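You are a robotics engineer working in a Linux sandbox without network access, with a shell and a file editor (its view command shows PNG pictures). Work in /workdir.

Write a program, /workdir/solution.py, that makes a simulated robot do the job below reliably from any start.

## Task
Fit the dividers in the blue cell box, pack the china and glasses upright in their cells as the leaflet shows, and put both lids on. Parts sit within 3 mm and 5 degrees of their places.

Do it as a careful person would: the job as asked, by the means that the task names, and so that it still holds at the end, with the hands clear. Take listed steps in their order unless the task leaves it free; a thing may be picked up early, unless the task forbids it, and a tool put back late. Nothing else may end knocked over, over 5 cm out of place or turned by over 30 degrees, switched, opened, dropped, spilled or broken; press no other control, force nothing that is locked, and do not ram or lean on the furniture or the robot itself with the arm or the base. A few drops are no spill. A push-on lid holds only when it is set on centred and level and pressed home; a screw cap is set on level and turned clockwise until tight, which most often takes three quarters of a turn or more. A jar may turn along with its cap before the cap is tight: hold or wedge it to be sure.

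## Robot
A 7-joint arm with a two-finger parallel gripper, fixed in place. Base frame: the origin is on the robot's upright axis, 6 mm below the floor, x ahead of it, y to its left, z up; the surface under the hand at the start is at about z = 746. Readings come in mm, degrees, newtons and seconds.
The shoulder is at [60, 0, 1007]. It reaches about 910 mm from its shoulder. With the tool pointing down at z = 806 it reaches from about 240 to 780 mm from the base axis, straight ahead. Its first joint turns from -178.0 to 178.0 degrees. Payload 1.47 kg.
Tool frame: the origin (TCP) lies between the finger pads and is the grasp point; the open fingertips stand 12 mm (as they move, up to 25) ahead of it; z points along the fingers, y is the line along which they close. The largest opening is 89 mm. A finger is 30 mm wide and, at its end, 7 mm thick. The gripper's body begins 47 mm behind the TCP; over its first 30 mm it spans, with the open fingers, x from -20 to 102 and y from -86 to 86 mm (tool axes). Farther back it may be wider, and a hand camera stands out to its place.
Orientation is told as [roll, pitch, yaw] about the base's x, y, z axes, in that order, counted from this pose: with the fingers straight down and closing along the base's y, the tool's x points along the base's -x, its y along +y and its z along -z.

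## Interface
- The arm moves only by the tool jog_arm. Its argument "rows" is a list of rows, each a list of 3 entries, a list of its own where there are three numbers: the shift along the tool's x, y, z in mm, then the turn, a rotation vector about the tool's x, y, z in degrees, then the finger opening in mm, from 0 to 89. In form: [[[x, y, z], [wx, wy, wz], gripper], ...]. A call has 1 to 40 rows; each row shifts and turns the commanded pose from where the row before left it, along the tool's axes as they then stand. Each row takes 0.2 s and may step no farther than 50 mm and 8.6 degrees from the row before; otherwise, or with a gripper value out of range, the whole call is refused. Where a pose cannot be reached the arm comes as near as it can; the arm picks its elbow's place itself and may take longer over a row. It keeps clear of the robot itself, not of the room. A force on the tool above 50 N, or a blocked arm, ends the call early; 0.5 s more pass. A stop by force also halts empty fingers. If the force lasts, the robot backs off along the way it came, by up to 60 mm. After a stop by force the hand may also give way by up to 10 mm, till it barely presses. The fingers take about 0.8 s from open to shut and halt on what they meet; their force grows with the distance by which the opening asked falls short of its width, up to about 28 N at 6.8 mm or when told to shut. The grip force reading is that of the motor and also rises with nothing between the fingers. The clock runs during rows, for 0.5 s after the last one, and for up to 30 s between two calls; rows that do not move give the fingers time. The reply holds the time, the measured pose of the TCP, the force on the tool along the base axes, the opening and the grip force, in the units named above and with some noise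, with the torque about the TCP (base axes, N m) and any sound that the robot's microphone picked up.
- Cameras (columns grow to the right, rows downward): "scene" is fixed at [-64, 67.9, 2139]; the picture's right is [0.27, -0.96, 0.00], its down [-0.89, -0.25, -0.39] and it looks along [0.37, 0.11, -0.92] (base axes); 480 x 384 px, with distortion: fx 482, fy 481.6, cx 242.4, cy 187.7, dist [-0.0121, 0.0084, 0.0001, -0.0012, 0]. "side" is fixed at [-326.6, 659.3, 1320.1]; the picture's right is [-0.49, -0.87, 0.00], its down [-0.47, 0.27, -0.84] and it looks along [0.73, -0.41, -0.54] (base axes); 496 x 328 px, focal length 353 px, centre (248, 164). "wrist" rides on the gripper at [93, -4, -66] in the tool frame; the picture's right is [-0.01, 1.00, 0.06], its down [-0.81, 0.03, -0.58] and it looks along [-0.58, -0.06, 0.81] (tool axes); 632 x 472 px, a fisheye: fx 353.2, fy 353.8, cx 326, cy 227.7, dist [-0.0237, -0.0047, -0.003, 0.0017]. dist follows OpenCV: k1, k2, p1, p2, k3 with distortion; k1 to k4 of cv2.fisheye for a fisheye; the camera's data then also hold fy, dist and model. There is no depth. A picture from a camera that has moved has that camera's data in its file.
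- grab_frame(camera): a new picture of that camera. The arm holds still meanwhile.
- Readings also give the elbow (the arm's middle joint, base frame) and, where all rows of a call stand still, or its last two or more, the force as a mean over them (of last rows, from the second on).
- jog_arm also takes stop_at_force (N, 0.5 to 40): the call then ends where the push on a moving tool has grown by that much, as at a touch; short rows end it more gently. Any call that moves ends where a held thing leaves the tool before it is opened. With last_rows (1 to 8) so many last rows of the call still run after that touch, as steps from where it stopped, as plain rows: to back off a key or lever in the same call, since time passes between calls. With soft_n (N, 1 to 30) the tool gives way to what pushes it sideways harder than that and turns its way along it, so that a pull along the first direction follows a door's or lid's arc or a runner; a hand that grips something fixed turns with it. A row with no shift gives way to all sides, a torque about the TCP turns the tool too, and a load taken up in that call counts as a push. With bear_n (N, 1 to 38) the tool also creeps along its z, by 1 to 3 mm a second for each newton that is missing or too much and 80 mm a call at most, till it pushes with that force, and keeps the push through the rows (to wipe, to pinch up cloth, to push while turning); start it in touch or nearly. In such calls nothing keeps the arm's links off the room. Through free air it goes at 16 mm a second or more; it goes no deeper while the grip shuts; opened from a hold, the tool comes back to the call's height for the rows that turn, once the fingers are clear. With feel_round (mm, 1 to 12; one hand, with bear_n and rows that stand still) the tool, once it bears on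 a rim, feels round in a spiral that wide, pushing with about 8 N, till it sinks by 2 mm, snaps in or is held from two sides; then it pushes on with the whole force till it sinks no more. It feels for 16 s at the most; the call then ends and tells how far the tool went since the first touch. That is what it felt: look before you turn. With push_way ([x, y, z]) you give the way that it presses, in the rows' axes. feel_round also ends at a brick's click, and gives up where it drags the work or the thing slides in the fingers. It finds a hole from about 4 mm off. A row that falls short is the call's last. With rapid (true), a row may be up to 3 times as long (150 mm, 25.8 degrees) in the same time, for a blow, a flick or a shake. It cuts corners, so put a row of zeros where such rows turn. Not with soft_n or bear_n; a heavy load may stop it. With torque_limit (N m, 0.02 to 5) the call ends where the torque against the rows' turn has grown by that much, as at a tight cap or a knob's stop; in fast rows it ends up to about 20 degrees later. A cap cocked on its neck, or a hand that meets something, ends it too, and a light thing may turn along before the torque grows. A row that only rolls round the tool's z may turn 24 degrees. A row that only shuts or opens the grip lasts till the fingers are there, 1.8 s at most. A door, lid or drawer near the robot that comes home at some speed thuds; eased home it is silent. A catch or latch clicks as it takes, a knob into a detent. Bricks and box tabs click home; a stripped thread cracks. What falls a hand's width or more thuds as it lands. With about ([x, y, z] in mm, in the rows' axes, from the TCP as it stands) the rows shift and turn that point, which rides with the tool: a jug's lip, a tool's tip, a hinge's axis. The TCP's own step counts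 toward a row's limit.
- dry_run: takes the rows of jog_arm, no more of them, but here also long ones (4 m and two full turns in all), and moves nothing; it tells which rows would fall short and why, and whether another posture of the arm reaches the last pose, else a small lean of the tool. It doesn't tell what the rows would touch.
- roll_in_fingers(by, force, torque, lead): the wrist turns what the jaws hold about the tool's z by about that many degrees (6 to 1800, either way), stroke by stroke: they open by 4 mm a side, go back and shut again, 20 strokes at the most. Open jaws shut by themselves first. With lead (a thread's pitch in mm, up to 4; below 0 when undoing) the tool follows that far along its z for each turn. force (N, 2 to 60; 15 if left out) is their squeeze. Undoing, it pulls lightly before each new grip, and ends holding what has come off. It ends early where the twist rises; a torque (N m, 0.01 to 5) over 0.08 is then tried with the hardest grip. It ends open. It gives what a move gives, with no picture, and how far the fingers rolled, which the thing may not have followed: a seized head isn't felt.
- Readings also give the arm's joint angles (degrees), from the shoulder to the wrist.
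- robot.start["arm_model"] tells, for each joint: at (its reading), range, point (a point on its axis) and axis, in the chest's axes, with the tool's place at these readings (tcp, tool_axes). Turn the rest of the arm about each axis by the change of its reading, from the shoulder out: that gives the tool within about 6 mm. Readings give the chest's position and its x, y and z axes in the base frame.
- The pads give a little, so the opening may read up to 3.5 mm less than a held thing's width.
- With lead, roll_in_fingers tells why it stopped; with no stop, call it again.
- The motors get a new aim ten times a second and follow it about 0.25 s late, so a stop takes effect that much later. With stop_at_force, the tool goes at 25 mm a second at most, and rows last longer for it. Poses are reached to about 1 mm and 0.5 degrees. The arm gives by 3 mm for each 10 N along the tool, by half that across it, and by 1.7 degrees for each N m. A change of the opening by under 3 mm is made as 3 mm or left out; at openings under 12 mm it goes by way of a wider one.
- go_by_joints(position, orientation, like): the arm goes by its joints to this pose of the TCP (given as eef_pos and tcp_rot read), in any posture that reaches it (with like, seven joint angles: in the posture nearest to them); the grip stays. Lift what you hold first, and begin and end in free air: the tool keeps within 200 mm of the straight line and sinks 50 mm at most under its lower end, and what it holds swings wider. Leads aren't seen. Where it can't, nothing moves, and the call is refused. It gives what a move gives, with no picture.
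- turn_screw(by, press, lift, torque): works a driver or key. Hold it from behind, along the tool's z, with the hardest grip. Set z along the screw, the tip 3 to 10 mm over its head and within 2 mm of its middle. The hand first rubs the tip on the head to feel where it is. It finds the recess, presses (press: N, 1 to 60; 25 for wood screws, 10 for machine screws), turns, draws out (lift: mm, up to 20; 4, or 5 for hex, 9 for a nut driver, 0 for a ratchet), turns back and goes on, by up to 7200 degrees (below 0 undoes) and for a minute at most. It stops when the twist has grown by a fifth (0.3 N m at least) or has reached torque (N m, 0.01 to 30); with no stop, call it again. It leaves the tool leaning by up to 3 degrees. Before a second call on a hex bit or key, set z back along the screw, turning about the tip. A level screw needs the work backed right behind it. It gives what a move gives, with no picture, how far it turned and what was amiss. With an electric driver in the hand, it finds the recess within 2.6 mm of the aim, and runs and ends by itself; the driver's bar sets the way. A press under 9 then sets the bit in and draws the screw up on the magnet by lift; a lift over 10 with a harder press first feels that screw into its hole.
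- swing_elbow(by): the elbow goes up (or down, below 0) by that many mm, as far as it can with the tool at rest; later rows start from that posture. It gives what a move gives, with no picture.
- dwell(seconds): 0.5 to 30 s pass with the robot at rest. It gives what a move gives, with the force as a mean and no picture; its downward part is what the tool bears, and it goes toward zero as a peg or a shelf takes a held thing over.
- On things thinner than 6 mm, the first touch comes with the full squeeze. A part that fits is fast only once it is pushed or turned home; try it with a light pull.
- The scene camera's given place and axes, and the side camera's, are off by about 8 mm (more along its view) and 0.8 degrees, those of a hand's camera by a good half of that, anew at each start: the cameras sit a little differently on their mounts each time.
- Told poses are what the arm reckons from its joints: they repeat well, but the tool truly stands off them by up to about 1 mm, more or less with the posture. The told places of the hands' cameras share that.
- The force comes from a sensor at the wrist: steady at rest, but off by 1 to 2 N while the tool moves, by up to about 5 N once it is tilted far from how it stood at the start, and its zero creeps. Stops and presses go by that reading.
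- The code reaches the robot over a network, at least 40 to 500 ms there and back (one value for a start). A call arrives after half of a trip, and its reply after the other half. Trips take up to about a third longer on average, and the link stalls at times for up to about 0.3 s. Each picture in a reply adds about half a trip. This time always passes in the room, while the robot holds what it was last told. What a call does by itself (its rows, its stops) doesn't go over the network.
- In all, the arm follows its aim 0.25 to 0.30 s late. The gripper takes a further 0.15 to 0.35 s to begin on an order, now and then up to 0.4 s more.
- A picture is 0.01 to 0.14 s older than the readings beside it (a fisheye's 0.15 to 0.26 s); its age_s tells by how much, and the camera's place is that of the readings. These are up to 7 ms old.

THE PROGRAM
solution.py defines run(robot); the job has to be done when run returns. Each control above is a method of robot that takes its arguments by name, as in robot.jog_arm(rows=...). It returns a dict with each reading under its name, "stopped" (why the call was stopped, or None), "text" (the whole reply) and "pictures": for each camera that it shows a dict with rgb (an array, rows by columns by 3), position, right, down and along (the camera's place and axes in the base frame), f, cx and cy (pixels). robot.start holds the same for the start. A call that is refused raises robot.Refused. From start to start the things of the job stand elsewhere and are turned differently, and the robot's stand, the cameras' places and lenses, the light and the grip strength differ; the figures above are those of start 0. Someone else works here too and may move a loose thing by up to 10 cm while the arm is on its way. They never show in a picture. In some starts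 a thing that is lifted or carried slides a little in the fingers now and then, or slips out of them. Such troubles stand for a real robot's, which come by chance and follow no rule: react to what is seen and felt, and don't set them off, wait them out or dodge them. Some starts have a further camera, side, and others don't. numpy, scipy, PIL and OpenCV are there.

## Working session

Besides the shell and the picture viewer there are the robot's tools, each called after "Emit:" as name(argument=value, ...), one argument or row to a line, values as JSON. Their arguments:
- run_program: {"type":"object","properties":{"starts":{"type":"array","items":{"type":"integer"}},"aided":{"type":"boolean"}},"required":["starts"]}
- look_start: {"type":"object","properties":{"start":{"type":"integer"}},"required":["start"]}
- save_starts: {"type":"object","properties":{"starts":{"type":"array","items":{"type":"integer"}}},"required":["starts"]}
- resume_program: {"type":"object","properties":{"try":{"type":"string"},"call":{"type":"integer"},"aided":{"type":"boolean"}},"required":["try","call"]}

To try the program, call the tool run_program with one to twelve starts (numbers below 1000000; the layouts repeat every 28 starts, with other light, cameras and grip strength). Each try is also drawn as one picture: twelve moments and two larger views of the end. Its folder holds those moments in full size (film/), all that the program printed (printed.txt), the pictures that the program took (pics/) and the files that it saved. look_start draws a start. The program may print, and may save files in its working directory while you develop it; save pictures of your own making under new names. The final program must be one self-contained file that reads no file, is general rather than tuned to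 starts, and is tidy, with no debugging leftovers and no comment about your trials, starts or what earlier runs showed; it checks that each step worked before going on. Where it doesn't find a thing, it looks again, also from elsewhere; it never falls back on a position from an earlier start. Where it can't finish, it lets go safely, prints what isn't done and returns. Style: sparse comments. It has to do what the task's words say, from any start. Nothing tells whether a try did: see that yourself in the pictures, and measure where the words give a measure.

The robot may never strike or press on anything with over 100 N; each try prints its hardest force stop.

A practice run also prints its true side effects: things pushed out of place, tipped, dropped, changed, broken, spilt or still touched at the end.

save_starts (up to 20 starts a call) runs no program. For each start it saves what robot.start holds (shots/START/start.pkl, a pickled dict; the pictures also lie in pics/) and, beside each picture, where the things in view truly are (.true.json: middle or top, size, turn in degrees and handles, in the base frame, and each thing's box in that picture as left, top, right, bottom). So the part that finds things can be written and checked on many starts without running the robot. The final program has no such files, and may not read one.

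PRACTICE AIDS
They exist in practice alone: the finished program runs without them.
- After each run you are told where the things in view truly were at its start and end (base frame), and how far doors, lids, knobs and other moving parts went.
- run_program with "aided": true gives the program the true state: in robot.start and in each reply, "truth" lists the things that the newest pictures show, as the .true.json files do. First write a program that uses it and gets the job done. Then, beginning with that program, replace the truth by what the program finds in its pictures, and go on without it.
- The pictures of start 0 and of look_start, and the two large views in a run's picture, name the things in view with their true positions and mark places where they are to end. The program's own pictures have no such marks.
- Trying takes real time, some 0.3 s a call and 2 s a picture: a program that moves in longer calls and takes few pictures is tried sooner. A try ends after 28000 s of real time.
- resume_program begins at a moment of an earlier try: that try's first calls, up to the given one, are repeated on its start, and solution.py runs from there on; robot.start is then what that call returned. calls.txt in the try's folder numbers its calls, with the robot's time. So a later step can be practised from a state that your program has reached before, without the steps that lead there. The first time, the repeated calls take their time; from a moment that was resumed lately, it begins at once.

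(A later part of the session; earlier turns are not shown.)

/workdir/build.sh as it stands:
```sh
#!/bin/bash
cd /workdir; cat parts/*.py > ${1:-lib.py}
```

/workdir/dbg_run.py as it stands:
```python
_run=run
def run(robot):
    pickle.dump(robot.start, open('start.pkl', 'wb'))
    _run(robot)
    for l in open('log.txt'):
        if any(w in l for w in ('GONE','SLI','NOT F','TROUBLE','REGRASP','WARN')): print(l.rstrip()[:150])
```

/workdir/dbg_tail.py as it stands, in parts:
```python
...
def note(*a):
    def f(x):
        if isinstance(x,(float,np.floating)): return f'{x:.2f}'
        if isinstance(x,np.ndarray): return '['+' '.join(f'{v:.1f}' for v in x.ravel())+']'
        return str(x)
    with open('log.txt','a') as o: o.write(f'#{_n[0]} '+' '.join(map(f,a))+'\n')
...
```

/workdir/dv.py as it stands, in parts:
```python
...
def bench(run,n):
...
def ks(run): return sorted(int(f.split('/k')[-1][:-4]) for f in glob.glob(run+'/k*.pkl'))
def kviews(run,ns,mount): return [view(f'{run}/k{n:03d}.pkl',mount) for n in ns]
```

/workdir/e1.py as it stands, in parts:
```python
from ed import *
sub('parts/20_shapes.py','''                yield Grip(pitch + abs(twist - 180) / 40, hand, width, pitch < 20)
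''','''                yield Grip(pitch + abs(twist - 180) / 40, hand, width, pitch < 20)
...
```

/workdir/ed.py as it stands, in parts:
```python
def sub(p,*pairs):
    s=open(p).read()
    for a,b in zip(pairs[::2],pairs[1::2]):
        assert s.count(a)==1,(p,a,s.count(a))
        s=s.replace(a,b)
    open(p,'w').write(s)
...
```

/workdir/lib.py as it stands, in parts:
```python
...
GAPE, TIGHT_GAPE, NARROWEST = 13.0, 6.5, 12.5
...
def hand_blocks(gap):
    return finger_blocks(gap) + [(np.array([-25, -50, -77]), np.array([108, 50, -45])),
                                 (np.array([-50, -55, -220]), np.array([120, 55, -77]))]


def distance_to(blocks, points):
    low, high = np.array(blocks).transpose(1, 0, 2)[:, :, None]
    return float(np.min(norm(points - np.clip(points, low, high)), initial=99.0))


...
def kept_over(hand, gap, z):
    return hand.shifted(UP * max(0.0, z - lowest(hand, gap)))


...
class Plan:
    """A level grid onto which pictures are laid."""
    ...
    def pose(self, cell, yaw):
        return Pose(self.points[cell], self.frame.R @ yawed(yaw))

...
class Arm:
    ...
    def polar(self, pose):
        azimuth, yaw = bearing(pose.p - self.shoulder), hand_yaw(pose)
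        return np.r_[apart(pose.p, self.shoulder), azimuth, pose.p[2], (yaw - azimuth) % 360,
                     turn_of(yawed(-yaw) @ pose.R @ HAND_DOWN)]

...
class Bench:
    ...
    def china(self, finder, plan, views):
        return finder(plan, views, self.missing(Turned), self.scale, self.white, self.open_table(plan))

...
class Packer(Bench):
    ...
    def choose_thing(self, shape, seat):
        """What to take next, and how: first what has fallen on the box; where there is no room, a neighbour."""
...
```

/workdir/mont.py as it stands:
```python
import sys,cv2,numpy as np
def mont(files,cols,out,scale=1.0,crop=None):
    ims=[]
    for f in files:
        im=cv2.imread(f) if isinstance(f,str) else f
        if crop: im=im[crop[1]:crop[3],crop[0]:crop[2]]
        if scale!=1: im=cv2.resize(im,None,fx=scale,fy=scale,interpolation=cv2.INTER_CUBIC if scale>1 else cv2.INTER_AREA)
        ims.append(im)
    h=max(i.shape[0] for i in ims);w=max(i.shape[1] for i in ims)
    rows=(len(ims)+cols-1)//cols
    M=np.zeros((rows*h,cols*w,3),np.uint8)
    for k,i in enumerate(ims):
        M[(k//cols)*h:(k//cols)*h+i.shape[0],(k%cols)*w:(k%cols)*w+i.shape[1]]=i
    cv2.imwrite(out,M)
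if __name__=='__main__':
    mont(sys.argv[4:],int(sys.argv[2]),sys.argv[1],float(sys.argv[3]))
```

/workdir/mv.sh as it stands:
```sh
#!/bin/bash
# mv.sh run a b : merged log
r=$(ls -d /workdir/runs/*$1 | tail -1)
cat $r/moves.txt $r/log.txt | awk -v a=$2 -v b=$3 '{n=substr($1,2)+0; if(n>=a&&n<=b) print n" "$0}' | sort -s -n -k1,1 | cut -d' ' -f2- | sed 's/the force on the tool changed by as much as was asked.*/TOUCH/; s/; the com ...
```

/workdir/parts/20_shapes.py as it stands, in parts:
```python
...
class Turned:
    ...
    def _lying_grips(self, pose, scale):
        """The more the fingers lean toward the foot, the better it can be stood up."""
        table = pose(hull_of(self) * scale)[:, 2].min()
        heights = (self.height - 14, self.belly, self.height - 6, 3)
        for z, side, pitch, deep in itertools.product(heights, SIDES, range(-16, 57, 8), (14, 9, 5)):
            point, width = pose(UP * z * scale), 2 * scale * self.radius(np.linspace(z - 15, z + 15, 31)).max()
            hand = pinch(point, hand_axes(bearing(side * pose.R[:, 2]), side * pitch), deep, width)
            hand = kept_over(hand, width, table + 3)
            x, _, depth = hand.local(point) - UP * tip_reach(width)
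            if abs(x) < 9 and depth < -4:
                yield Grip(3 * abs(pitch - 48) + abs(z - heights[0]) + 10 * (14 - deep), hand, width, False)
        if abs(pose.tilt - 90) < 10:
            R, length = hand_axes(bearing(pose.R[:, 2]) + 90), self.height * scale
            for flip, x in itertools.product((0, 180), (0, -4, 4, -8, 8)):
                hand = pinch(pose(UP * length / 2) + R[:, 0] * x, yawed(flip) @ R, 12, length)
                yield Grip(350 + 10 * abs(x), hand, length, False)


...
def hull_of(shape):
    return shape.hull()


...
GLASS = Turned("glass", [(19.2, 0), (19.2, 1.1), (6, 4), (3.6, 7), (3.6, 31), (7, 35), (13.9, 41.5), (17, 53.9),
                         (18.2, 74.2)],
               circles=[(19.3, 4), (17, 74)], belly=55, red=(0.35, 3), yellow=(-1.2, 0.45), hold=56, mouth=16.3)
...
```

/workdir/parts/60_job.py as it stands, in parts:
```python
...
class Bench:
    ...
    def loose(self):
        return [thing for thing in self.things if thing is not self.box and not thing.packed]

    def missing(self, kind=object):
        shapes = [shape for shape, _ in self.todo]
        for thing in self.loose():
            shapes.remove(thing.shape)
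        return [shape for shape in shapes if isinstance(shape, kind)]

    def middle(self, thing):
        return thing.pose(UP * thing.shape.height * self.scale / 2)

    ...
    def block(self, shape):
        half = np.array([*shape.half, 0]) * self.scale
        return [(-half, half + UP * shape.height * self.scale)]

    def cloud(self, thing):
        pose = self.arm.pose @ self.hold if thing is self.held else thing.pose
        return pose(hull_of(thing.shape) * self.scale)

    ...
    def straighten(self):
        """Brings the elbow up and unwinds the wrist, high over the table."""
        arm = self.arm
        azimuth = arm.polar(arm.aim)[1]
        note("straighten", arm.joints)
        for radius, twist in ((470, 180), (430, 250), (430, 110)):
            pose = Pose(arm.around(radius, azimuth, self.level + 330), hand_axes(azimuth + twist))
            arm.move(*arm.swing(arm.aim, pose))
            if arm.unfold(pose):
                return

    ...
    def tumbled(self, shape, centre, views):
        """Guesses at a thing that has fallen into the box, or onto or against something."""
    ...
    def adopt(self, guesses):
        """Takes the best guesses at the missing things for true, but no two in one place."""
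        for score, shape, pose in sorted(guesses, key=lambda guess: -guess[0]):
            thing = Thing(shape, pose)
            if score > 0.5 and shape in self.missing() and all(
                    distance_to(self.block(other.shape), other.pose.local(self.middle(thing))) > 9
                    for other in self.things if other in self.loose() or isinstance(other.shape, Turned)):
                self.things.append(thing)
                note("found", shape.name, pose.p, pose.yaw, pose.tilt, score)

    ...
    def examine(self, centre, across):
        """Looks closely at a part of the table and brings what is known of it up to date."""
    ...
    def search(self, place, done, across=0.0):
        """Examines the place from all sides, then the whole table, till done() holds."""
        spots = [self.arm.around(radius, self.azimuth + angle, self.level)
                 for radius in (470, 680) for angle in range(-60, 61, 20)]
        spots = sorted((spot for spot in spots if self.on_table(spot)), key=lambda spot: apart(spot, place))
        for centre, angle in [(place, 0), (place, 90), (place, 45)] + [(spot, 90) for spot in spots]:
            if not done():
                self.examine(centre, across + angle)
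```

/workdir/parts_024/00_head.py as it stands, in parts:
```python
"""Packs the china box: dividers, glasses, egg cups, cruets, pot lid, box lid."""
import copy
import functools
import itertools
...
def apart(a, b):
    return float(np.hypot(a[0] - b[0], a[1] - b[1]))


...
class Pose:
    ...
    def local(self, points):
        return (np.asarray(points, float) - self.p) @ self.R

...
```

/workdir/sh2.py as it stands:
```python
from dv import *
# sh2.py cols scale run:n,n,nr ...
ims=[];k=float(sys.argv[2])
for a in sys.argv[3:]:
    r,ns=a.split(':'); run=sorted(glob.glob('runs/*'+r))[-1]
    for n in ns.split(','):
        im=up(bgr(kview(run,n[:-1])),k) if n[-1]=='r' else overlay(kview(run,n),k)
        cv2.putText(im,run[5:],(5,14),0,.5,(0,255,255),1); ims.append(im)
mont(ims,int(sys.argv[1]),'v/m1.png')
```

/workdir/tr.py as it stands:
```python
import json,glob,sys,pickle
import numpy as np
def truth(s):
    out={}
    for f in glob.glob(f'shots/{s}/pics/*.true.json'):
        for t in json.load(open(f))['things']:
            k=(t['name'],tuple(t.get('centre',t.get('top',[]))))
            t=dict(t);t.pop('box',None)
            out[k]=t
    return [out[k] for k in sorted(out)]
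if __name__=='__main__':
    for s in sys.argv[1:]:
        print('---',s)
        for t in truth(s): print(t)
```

View /workdir/v/m1.png

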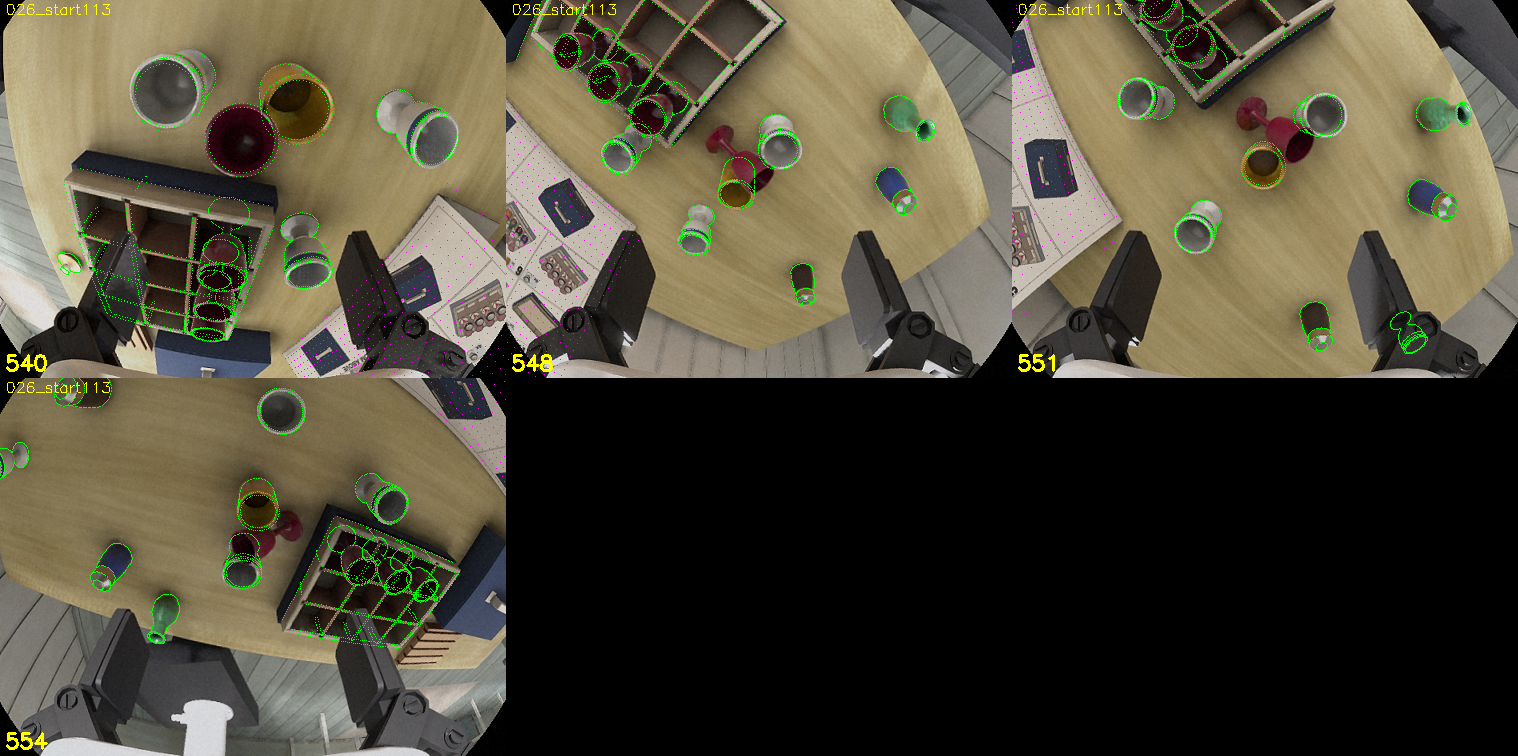

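```bash
cd /workdir && cat t64.py; tail -22 dv.py; ls runs/026_start113/k54*.pkl runs/026_start113/k55*.pkl runs/026_start113/k56*.pkl
```

```text
from dv import *
# t64.py run:shape:n1,n2,n3:x,y
ims=[]
for a in sys.argv[1:]:
    r,name,ns=a.split(':'); run=sorted(glob.glob('runs/*'+r))[-1]; n0=int(ns)
    K=[k for k in ks(run) if k>n0][:3]
    b=bench(run,K[-1]); V=kviews(run,K,b.arm.mount); c=at_height(V[1].pose.p,b.level); sh=SHAPES[name]
    t=time.time(); G=sorted(b.tumbled(sh,c,V),key=lambda g:-g[0]); U=[]
    for g in G:
        if all(norm(g[2].p-u[2].p)>12 for u in U): U.append(g)
    print(a,'%.0fs'%(time.time()-t))
    for s,_,P in U[:3]: print('  ',round(s,2),b.box.pose.local(P(UP*sh.height/2*b.scale)),round(P.tilt))
    if not U: continue
    P=U[0][2]; th=Thing(sh,P); g=b.choose_grip(th,P); print('   grip',g.cost,g.gape,g.width,g.hand and b.arm.polar(g.hand))
    for v in V:
        im=up(bgr(v),2); dots(im,v.project(P(sh.edges(P.local(v.pose.p)/b.scale).points*b.scale)),2,(0,255,0),0); h=130 if isinstance(sh,Turned) else 390
        c=np.clip((v.project(P(UP*sh.height/2))*2).astype(int),[h,h],[im.shape[1]-h,im.shape[0]-h]); ims.append(cv2.resize(im[c[1]-h:c[1]+h,c[0]-h:c[0]+h],(260,260)))
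mont(ims,6,'v/m1.png')
        e=SHAPES[name].edges(P.local(v.pose.p)/st['scale'])
        dots(im,v.project(P(e.points*st['scale'])),k,(0,0,255) if held else (0,255,0),0 if k<1.5 else 1)
    if st['leaflet'] is not None: dots(im,v.project(st['leaflet']),k,(255,0,255),0)
    cv2.putText(im,v.name[1:-4],(5,im.shape[0]-8),0,.7,(0,255,255),2)
    return im
import lib
lib.note=print
class FakeRobot:
    def __init__(s,run): s.start=ld(run+'/start.pkl')
def bench(run,n):
    b=(lib.Packer if hasattr(lib,'Packer') else Bench)(FakeRobot(run)); v=kview(run,n); st=v.state
    b.scale,b.level,b.white,b.corners,b.leaflet=[st[k] for k in ('scale','level','white','corners','leaflet')]
    for name,p,R,packed,held in st['things']:
        b.things.append(Thing(SHAPES[name],Pose(p,R),Pose(p,R) if packed else None))
        if held: b.held=b.things[-1]
    b.hold=st['grip'] and Pose(*st['grip'])
    if 'todo' in st: b.todo=STEPS[len(STEPS)-st['todo']:]; b.rack=st['rack']; b.fixtures=st['fixtures']
    b.box=b.things[0]; b.arm.mount=ld(f'{run}/{v.name}')['mount']; b.arm.pose=b.arm.aim=v.hand; b.arm.gap=v.gap
    first,last=table_span(View(b.robot.start['pictures']['scene']),SH); b.azimuth=(first+last)/2
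    return b
def ks(run): return sorted(int(f.split('/k')[-1][:-4]) for f in glob.glob(run+'/k*.pkl'))
def kviews(run,ns,mount): return [view(f'{run}/k{n:03d}.pkl',mount) for n in ns]
runs/026_start113/k540.pkl
runs/026_start113/k548.pkl
runs/026_start113/k551.pkl
runs/026_start113/k554.pkl
runs/026_start113/k559.pkl
runs/026_start113/k562.pkl
runs/026_start113/k565.pkl
runs/026_start113/k568.pkl
```

```bash
cd /workdir && python3 t64.py 026_start113:glass:542 026_start113:glass:555; cat > t66.py <<'E'
from dv import *
run='runs/026_start113'
for n0 in (542,555):
    K=[k for k in ks(run) if k>n0][:3]
    b=bench(run,K[-1]); V=kviews(run,K,b.arm.mount); c=np.array([326,456,b.level])
    G=sorted(b.china(lying_pieces,Plan(c,220,2),V),key=lambda g:-g[0])
    for s,sh,P in G[:3]: print(round(s,2),P.p,P.tilt)
E
python3 t66.py
```

```text
026_start113:glass:542 7s
   0.63 [-181.08   45.62   39.39] 46
   0.37 [-176.18   39.07   54.78] 104
   0.27 [-222.11  190.11   40.06] 43
   grip 401.4402838398131 13.0 38.708580346616564 [526.62  59.97 766.38 287.65   0.     8.    -0.  ]
026_start113:glass:555 7s
   0.56 [-181.44   45.67   41.55] 46
   0.24 [-197.74   16.88   56.31] 116
   0.23 [-210.24  161.4    74.05] 146
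   grip 349.9772940146272 13.0 36.69250845356362 [512.84  65.88 814.11 281.47   0.   -16.     0.  ]
0.39 [332.59 451.   758.6 ] 95.47078656276668
0.36 [270.54 489.4  760.02] 99.31343879885682
0.35 [334.04 451.09 752.39] 90.71827417002552
0.39 [275.09 521.73 747.68] 85.28892011050168
0.37 [273.14 520.   758.22] 94.78568297022697
0.26 [274.15 445.24 757.28] 93.1038965787129
```

```bash
cd /workdir && cat ed.py && python3 - <<'E'
from ed import *
sub('parts/20_shapes.py','''        table = pose(hull_of(self) * scale)[:, 2].min()
        heights = (self.height - 14, self.belly, self.height - 6, 3)
''','''        cloud = pose(hull_of(self) * scale)
        heights = (self.height - 14, self.belly, self.height - 6, 3)
''','''            hand = kept_over(hand, width, table + 3)
''','''            hand = kept_over(hand, width, cloud[:, 2].min() + 3)
''','''            if abs(x) < 9 and depth < -4:
''','''            if abs(x) < 9 and depth < -4 and distance_to(hand_blocks(width + TIGHT_GAPE), hand.local(cloud)) > 1:
''')
sub('parts/60_job.py','''            if score > 0.5 and shape in self.missing() and all(
                    distance_to(self.block(other.shape), other.pose.local(self.middle(thing))) > 9
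                    for other in self.things if other in self.loose() or isinstance(other.shape, Turned)):
''','''            if score > 0.5 and shape in self.missing() and not any(
                    self.takes_up(other, self.middle(thing))
                    for other in self.things if other in self.loose() or isinstance(other.shape, Turned)):
''','''    def cloud(self, thing):
''','''    def takes_up(self, thing, point):
        x, y, z = thing.pose.local(point)
        point = [np.hypot(x, y), 0, z] if isinstance(thing.shape, Turned) else [x, y, z]
        return distance_to(self.block(thing.shape), np.array(point)) < 9

    def cloud(self, thing):
''','''        azimuth = arm.polar(arm.aim)[1]
        note("straighten", arm.joints)
''','''        azimuth = np.clip(arm.polar(arm.aim)[1], -80, 80)
        note("straighten", arm.joints)
''','''            if not done():
                self.examine(centre, across + angle)
''','''            if not done():
                with contextlib.suppress(Trouble):
                    self.examine(centre, across + angle)
''')
sub('parts/00_head.py','import copy\n','import contextlib\nimport copy\n')
E
./build.sh; cat > t66.py <<'E'
from dv import *
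run='runs/026_start113'
for n0 in (542,555):
    K=[k for k in ks(run) if k>n0][:3]
    b=bench(run,K[-1]); V=kviews(run,K,b.arm.mount); c=np.array([326,456,b.level])
    n=len(b.things); b.adopt(b.tumbled(GLASS,c,V)); 
    if len(b.things)>n:
        t=b.things[-1]; print([ (o.shape.name,round(apart(o.pose.p,b.middle(t)))) for o in b.loose() if apart(o.pose.p,b.middle(t))<60])
        th,g=b.choose_thing(GLASS,Pose(b.todo[0][1].p*b.scale,b.todo[0][1].R)); print(th.shape.name,g.cost,g.gape,b.arm.polar(g.hand))
E
python3 t66.py
```

```text
def sub(p,*pairs):
    s=open(p).read()
    for a,b in zip(pairs[::2],pairs[1::2]):
        assert s.count(a)==1,(p,a,s.count(a))
        s=s.replace(a,b)
    open(p,'w').write(s)
def cut(p,a,b,new):
    s=open(p).read(); i=s.index(a); j=s.index(b,i) if b else len(s)
    open(p,'w').write(s[:i]+new+s[j:])
found glass [322.96 456.13 745.25] 9.115711979646397 45.67418324853888 0.6291284479563316
[('pot', 37), ('egg cup', 45), ('glass', 27)]
glass 401.3625591340997 13.0 [526.62  59.97 766.39 287.64   0.     8.    -0.  ]
found glass [322.61 456.24 747.39] 0.0001961763416717336 45.62019468153228 0.5567074324521823
[('pot', 37), ('egg cup', 45), ('glass', 27)]
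glass 348.7614232586392 13.0 [512.76  65.88 814.12 101.56   0.    16.    -0.  ]
```

```bash
cd /workdir && cat mkt.sh && ./mkt.sh "{1:0.3,3:0.3,17:0.7,18:0.7}"
```

```text
#!/bin/bash
cd /workdir; ./build.sh; cat lib.py dbg_tail.py test_tail.py dbg_run.py > solution.py; echo "CHANCE=$1" >> solution.py; python3 -c "import solution"
```

Emit:
run_program(
  starts=[112,114,118,120],
)

```text
start 112: the program ran to its end; ended at 1724 s after 980 calls; force stops 0; side effects: none; picture: runs/027_start112/film.png
truly, at the start (base frame, mm): long divider middle [715.0, 5.0, 767.0], turned 147.0 degrees; long divider middle [676.0, -48.0, 773.0], turned 150.0 degrees; short divider middle [688.0, -26.0, 773.0], turned 150.0 degrees; short divider middle [664.0, -69.0, 773.0], turned 150.0 degrees; short divider middle [651.0, -91.0, 773.0], turned 150.0 degrees; cordial glass middle [65.0, 391.0, 783.0], turned 171.0 degrees; cordial glass middle [412.0, 535.0, 783.0], turned 15.0 degrees; cordial glass middle [465.0, 450.0, 783.0], turned -88.0 degrees; cordial glass middle [119.0, 371.0, 783.0], turned 140.0 degrees; egg cup middle [275.0, 514.0, 776.0], turned 153.0 degrees; egg cup middle [369.0, 157.0, 776.0], turned 105.0 degrees; egg cup middle [222.0, 436.0, 776.0], turned -40.0 degrees; egg cup middle [306.0, 651.0, 776.0], turned 26.0 degrees; salt shaker middle [66.0, 524.0, 781.0], turned -124.0 degrees; pepper shaker middle [357.0, 371.0, 781.0], turned -38.0 degrees; posy vase middle [256.0, 254.0, 784.0], turned -122.0 degrees
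truly, at the end (base frame, mm): long divider middle [495.0, 277.0, 772.0], turned 157.0 degrees; long divider middle [474.0, 228.0, 772.0], turned 157.0 degrees; short divider middle [485.0, 253.0, 772.0], turned -113.0 degrees; short divider middle [534.0, 231.0, 772.0], turned -113.0 degrees; short divider middle [435.0, 274.0, 772.0], turned -113.0 degrees; cordial glass middle [532.0, 292.0, 788.0], turned 65.0 degrees; cordial glass middle [432.0, 334.0, 788.0], turned -4.0 degrees; cordial glass middle [483.0, 313.0, 788.0], turned -123.0 degrees; cordial glass middle [581.0, 270.0, 788.0], turned 62.0 degrees; egg cup middle [412.0, 286.0, 781.0], turned 148.0 degrees; egg cup middle [511.0, 243.0, 781.0], turned -170.0 degrees; egg cup middle [560.0, 221.0, 781.0], turned -92.0 degrees; egg cup middle [460.0, 263.0, 781.0], turned -113.0 degrees; salt shaker middle [390.0, 235.0, 786.0], turned -173.0 degrees; pepper shaker middle [440.0, 214.0, 786.0], turned -57.0 degrees; posy vase middle [489.0, 192.0, 788.0], turned -142.0 degrees
Stopped: no box lid was found
Not packed: box lid
#247 WARN correct glass [1.9 0.3 0.0]
#298 SLID glass [0.1 0.8 9.1] [-0.8 0.9 -0.0] 0.59
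#623 WARN test drop pot lid 0 [80.4 -54.1 115.3]
#623 GONE pot lid [537.1 171.4 891.1]
#716 WARN test drop box lid 2 [0.5 0.4 144.8]
#716 GONE box lid [479.3 255.1 944.8]

start 114: the program ran to its end; ended at 1230 s after 693 calls; force stops 0; side effects: none; picture: runs/027_start114/film.png
truly, at the start (base frame, mm): long divider middle [745.0, 113.0, 763.0], turned 152.0 degrees; long divider middle [720.0, 67.0, 763.0], turned 152.0 degrees; short divider middle [733.0, 90.0, 763.0], turned 152.0 degrees; short divider middle [708.0, 44.0, 763.0], turned 152.0 degrees; short divider middle [696.0, 21.0, 763.0], turned 152.0 degrees; cordial glass middle [473.0, 161.0, 774.0], turned -109.0 degrees; cordial glass middle [85.0, 569.0, 774.0], turned 81.0 degrees; cordial glass middle [322.0, 602.0, 774.0], turned -19.0 degrees; cordial glass middle [344.0, 494.0, 774.0], turned 92.0 degrees; egg cup middle [592.0, 494.0, 767.0], turned -50.0 degrees; egg cup middle [149.0, 379.0, 767.0], turned 41.0 degrees; egg cup middle [359.0, 405.0, 767.0], turned 11.0 degrees; egg cup middle [133.0, 631.0, 767.0], turned -19.0 degrees; salt shaker middle [314.0, 284.0, 772.0], turned -19.0 degrees; pepper shaker middle [394.0, 573.0, 772.0], turned -168.0 degrees; posy vase middle [177.0, 571.0, 775.0], turned -171.0 degrees
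truly, at the end (base frame, mm): long divider middle [545.0, 364.0, 762.0], turned 149.0 degrees; long divider middle [516.0, 316.0, 762.0], turned 149.0 degrees; short divider middle [530.0, 340.0, 762.0], turned -121.0 degrees; short divider middle [482.0, 369.0, 762.0], turned -121.0 degrees; short divider middle [578.0, 311.0, 762.0], turned -121.0 degrees; cordial glass middle [487.0, 432.0, 779.0], turned -84.0 degrees; cordial glass middle [584.0, 374.0, 779.0], turned 0.0 degrees; cordial glass middle [632.0, 345.0, 779.0], turned -84.0 degrees; cordial glass middle [535.0, 403.0, 779.0], turned 41.0 degrees; egg cup middle [603.0, 297.0, 772.0], turned -85.0 degrees; egg cup middle [555.0, 326.0, 772.0], turned -23.0 degrees; egg cup middle [507.0, 356.0, 772.0], turned 66.0 degrees; egg cup middle [458.0, 385.0, 772.0], turned -39.0 degrees; salt shaker middle [429.0, 336.0, 777.0], turned -54.0 degrees; pepper shaker middle [477.0, 307.0, 777.0], turned 156.0 degrees; posy vase middle [526.0, 277.0, 780.0], turned 140.0 degrees
#447 GONE salt shaker [314.8 285.1 814.2]
#649 REGRASP box lid

start 118: the program ran to its end; ended at 1289 s after 765 calls; force stops 0; side effects: none; picture: runs/027_start118/film.png
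truly, at the start (base frame, mm): long divider middle [713.0, -117.0, 770.0], turned 121.0 degrees; long divider middle [669.0, -143.0, 770.0], turned 121.0 degrees; short divider middle [691.0, -130.0, 770.0], turned 121.0 degrees; short divider middle [646.0, -157.0, 770.0], turned 121.0 degrees; short divider middle [624.0, -170.0, 770.0], turned 121.0 degrees; cordial glass middle [378.0, 274.0, 781.0], turned 28.0 degrees; cordial glass middle [389.0, 582.0, 781.0], turned -107.0 degrees; cordial glass middle [442.0, 537.0, 781.0], turned 35.0 degrees; cordial glass middle [760.0, 302.0, 781.0], turned -155.0 degrees; egg cup middle [216.0, 569.0, 774.0], turned -168.0 degrees; egg cup middle [519.0, 450.0, 774.0], turned -118.0 degrees; egg cup middle [396.0, 440.0, 774.0], turned 141.0 degrees; egg cup middle [315.0, 485.0, 774.0], turned 88.0 degrees; salt shaker middle [416.0, 325.0, 779.0], turned -117.0 degrees; pepper shaker middle [655.0, 401.0, 779.0], turned -68.0 degrees; posy vase middle [521.0, 347.0, 781.0], turned -72.0 degrees
truly, at the end (base frame, mm): long divider middle [652.0, 207.0, 769.0], turned -66.0 degrees; long divider middle [601.0, 184.0, 769.0], turned -66.0 degrees; short divider middle [626.0, 196.0, 769.0], turned -156.0 degrees; short divider middle [648.0, 145.0, 769.0], turned -156.0 degrees; short divider middle [603.0, 247.0, 769.0], turned 24.0 degrees; cordial glass middle [644.0, 295.0, 786.0], turned 10.0 degrees; cordial glass middle [689.0, 194.0, 786.0], turned 161.0 degrees; cordial glass middle [665.0, 244.0, 786.0], turned -60.0 degrees; cordial glass middle [711.0, 142.0, 786.0], turned 142.0 degrees; egg cup middle [639.0, 171.0, 779.0], turned -175.0 degrees; egg cup middle [661.0, 119.0, 779.0], turned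 -179.0 degrees; egg cup middle [615.0, 221.0, 779.0], turned 64.0 degrees; egg cup middle [593.0, 274.0, 779.0], turned 54.0 degrees; salt shaker middle [544.0, 251.0, 784.0], turned -137.0 degrees; pepper shaker middle [564.0, 199.0, 784.0], turned -101.0 degrees; posy vase middle [586.0, 148.0, 786.0], turned -92.0 degrees
#250 SLID glass [1.1 -3.2 -1.1] [2.7 -0.0 0.0] 0.74
#334 GONE egg cup [518.0 449.5 853.0]
#534 SLID vase [-0.0 3.3 -1.1] [-2.8 -0.1 0.0] 0.80
#655 GONE box lid [847.2 -42.7 868.4]
#677 REGRASP box lid
#699 WARN test drop box lid 0 [0.6 -0.4 151.5]
#699 GONE box lid [625.5 195.3 950.5]
#721 REGRASP box lid

start 120: the program ran to its end; ended at 1280 s after 766 calls; force stops 0; side effects: none; picture: runs/027_start120/film.png
truly, at the start (base frame, mm): long divider middle [708.0, 122.0, 775.0], turned 147.0 degrees; long divider middle [681.0, 80.0, 775.0], turned 147.0 degrees; short divider middle [694.0, 101.0, 775.0], turned 147.0 degrees; short divider middle [667.0, 59.0, 775.0], turned 147.0 degrees; short divider middle [654.0, 39.0, 775.0], turned 147.0 degrees; cordial glass middle [466.0, 216.0, 785.0], turned 136.0 degrees; cordial glass middle [165.0, 400.0, 785.0], turned 44.0 degrees; cordial glass middle [294.0, 416.0, 785.0], turned 44.0 degrees; cordial glass middle [202.0, 453.0, 785.0], turned 64.0 degrees; egg cup middle [294.0, 588.0, 779.0], turned 107.0 degrees; egg cup middle [523.0, 521.0, 779.0], turned 115.0 degrees; egg cup middle [342.0, 515.0, 779.0], turned -138.0 degrees; egg cup middle [152.0, 488.0, 779.0], turned -60.0 degrees; salt shaker middle [253.0, 314.0, 783.0], turned 105.0 degrees; pepper shaker middle [330.0, 643.0, 783.0], turned -105.0 degrees; posy vase middle [41.0, 535.0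, 786.0], turned -91.0 degrees
truly, at the end (base frame, mm): long divider middle [530.0, 410.0, 774.0], turned 177.0 degrees; long divider middle [527.0, 356.0, 774.0], turned 177.0 degrees; short divider middle [528.0, 383.0, 774.0], turned -93.0 degrees; short divider middle [475.0, 387.0, 774.0], turned -93.0 degrees; short divider middle [581.0, 380.0, 774.0], turned -93.0 degrees; cordial glass middle [505.0, 438.0, 790.0], turned 135.0 degrees; cordial glass middle [559.0, 435.0, 790.0], turned 5.0 degrees; cordial glass middle [452.0, 441.0, 790.0], turned 38.0 degrees; cordial glass middle [612.0, 432.0, 790.0], turned -13.0 degrees; egg cup middle [501.0, 386.0, 783.0], turned -5.0 degrees; egg cup middle [448.0, 388.0, 783.0], turned 155.0 degrees; egg cup middle [556.0, 381.0, 783.0], turned 109.0 degrees; egg cup middle [609.0, 378.0, 783.0], turned -6.0 degrees; salt shaker middle [445.0, 335.0, 788.0], turned 101.0 degrees; pepper shaker middle [499.0, 330.0, 788.0], turned -121.0 degrees; posy vase middle [552.0, 327.0, 791.0], turned -130.0 degrees
Stopped: the pot lid cannot be gripped where it is
Not packed: pot lid, box lid
#217 SLID glass [-17.9 0.1 -5.0] [-0.1 -9.4 -0.2] 0.42
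#227 WARN high glass 58.23
#233 WARN high glass 57.55
#239 WARN high glass 57.24
#242 SLID glass [-0.2 -0.8 -8.6] [0.8 -7.4 -0.0] 0.49
#245 WARN high glass 64.47
#251 WARN high glass 63.55
#257 WARN high glass 63.29
#263 WARN high glass 61.84
#266 SLID glass [0.1 -0.2 -6.2] [0.1 0.3 -0.0] 0.49
#269 WARN high glass 66.72
#270 WARN put back glass
#281 WARN box lost
#290 GONE glass [573.1 330.9 1010.5]
#555 WARN correct salt shaker [-1.9 0.1 0.0]
#574 GONE pepper shaker [330.4 642.9 826.5]
#719 WARN test drop pot lid 2 [80.1 -54.2 113.1]
#719 GONE pot lid [605.0 324.4 892.1]
```

```bash
cd /workdir && ./mv.sh 027_start120 205 300 230 | grep -v "t=" ; ./mv.sh 027_start120 715 770 230 | grep -v "t=" ; python3 sh2.py 3 0.8 027_start120:214,217,223,243,725,728 027_start112:720,723,726 && echo ok
```

```text
#205 box [0.1 0.1 -0.2] 0.09 0.80 1.00
#205 placed short divider [-0.3 3.6 0.6] [3.6 -0.3 -0.7] [0.0 -0.1 0.1] 0.88
#205 grip glass 0.00 [412.5 75.2 829.8 180.0 0.0 0.0 0.0]
#208 sight glass [165.1 399.4 749.9] [-0.1 0.6 -0.0] -0.00 0.78 1.00
#211 sight glass [165.3 399.4 749.8] [0.2 0.0 -0.1] -0.00 0.82 1.00
#215 closed 34.80 36.03 [-0.1 0.3 79.8] [0.0 0.0 79.9] [0.0 0.0 0.5]
#217 hold glass [-17.9 0.1 -5.0] [-0.1 -9.4 -0.2] 0.19 0.42 33.60
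#217 SLID glass [-17.9 0.1 -5.0] [-0.1 -9.4 -0.2] 0.42
#220 hold glass [-1.9 -0.4 -0.0] [-0.0 -8.3 -0.1] 0.33 0.44 33.60
#220 box [0.2 0.5 0.2] 0.02 0.76 0.77
#224 hold glass [2.0 -0.3 -7.7] [0.3 -6.0 0.0] 0.33 0.46 33.60
#224 box [0.2 0.1 0.2] -0.06 0.79 0.72
#227 lowered 3 [1.5 0.6 58.2] [0.0 0.1 0.9] True
#227 WARN high glass 58.23
#230 hold glass [2.1 -0.9 -9.6] [0.9 -2.2 0.1] 0.33 0.45 33.60
#230 box [-0.4 0.1 0.1] -0.09 0.77 0.72
#233 lowered 3 [1.4 1.1 57.5] [0.0 -0.1 1.1] True
#233 WARN high glass 57.55
#236 hold glass [2.2 -1.1 -9.6] [1.2 0.8 -0.0] 0.32 0.43 33.60
#236 box [-0.0 0.0 0.1] 0.02 0.79 0.72
#239 lowered 3 [1.5 1.0 57.2] [-0.1 0.2 1.3] True
#239 WARN high glass 57.24
#242 hold glass [-0.2 -0.8 -8.6] [0.8 -7.4 -0.0] 0.31 0.49 33.60
#242 SLID glass [-0.2 -0.8 -8.6] [0.8 -7.4 -0.0] 0.49
#242 box [-0.1 -0.2 0.1] -0.02 0.78 0.71
#245 lowered 3 [4.2 6.7 64.5] [-0.3 0.1 1.0] True
#245 WARN high glass 64.47
#248 hold glass [2.2 0.2 -3.6] [-0.2 -0.7 -0.0] 0.47 0.51 33.20
#248 box [-0.0 0.9 0.1] 0.09 0.76 0.70
#251 lowered 3 [1.6 2.4 63.5] [0.0 0.2 0.9] True
#251 WARN high glass 63.55
#254 hold glass [0.8 0.4 -5.6] [-0.4 0.7 0.0] 0.39 0.50 33.20
#254 box [0.3 -1.1 -0.1] -0.00 0.76 0.64
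#257 lowered 3 [4.2 4.7 63.3] [0.2 -0.2 1.0] True
#257 WARN high glass 63.29
#260 hold glass [1.5 0.1 -8.1] [-0.1 -0.0 0.0] 0.36 0.46 33.20
#260 box [0.1 0.1 -0.0] 0.02 0.78 0.65
#263 lowered 3 [1.0 2.4 61.8] [0.1 -0.1 1.2] True
#263 WARN high glass 61.84
#266 hold glass [0.1 -0.2 -6.2] [0.1 0.3 -0.0] 0.28 0.49 33.20
#266 SLID glass [0.1 -0.2 -6.2] [0.1 0.3 -0.0] 0.49
#266 box [-0.2 0.1 0.0] -0.03 0.74 0.65
#269 lowered 3 [-0.1 -0.1 66.7] [0.3 -0.1 1.2] True
#269 WARN high glass 66.72
#270 WARN put back glass
#274 hold glass [-4.0 -0.1 1.8] [0.2 -4.1 -0.0] 0.46 0.51 33.20
#278 lowered 3 [-1.5 -0.3 25.9] [0.4 -0.1 0.0] True
#281 WARN box lost
#290 GONE glass [573.1 330.9 1010.5]
#299 found glass [164.0 409.9 749.9] 0.00 0.00 0.63
#299 grip glass 0.00 [476.5 60.7 829.8 180.0 0.0 0.0 0.0]
#716 closed 14.10 14.59 [0.3 0.3 38.0] [0.0 0.0 38.5] [0.2 0.4 0.4]
#718 hold pot lid [0.0 0.0 0.1] [-0.0 -0.0 0.0] 0.74 0.75 14.10
#719 WARN test drop pot lid 2 [80.1 -54.2 113.1]
#719 GONE pot lid [605.0 324.4 892.1]
#764 found pot lid [478.3 350.9 803.1] -0.13 39.66 0.56
ok
```

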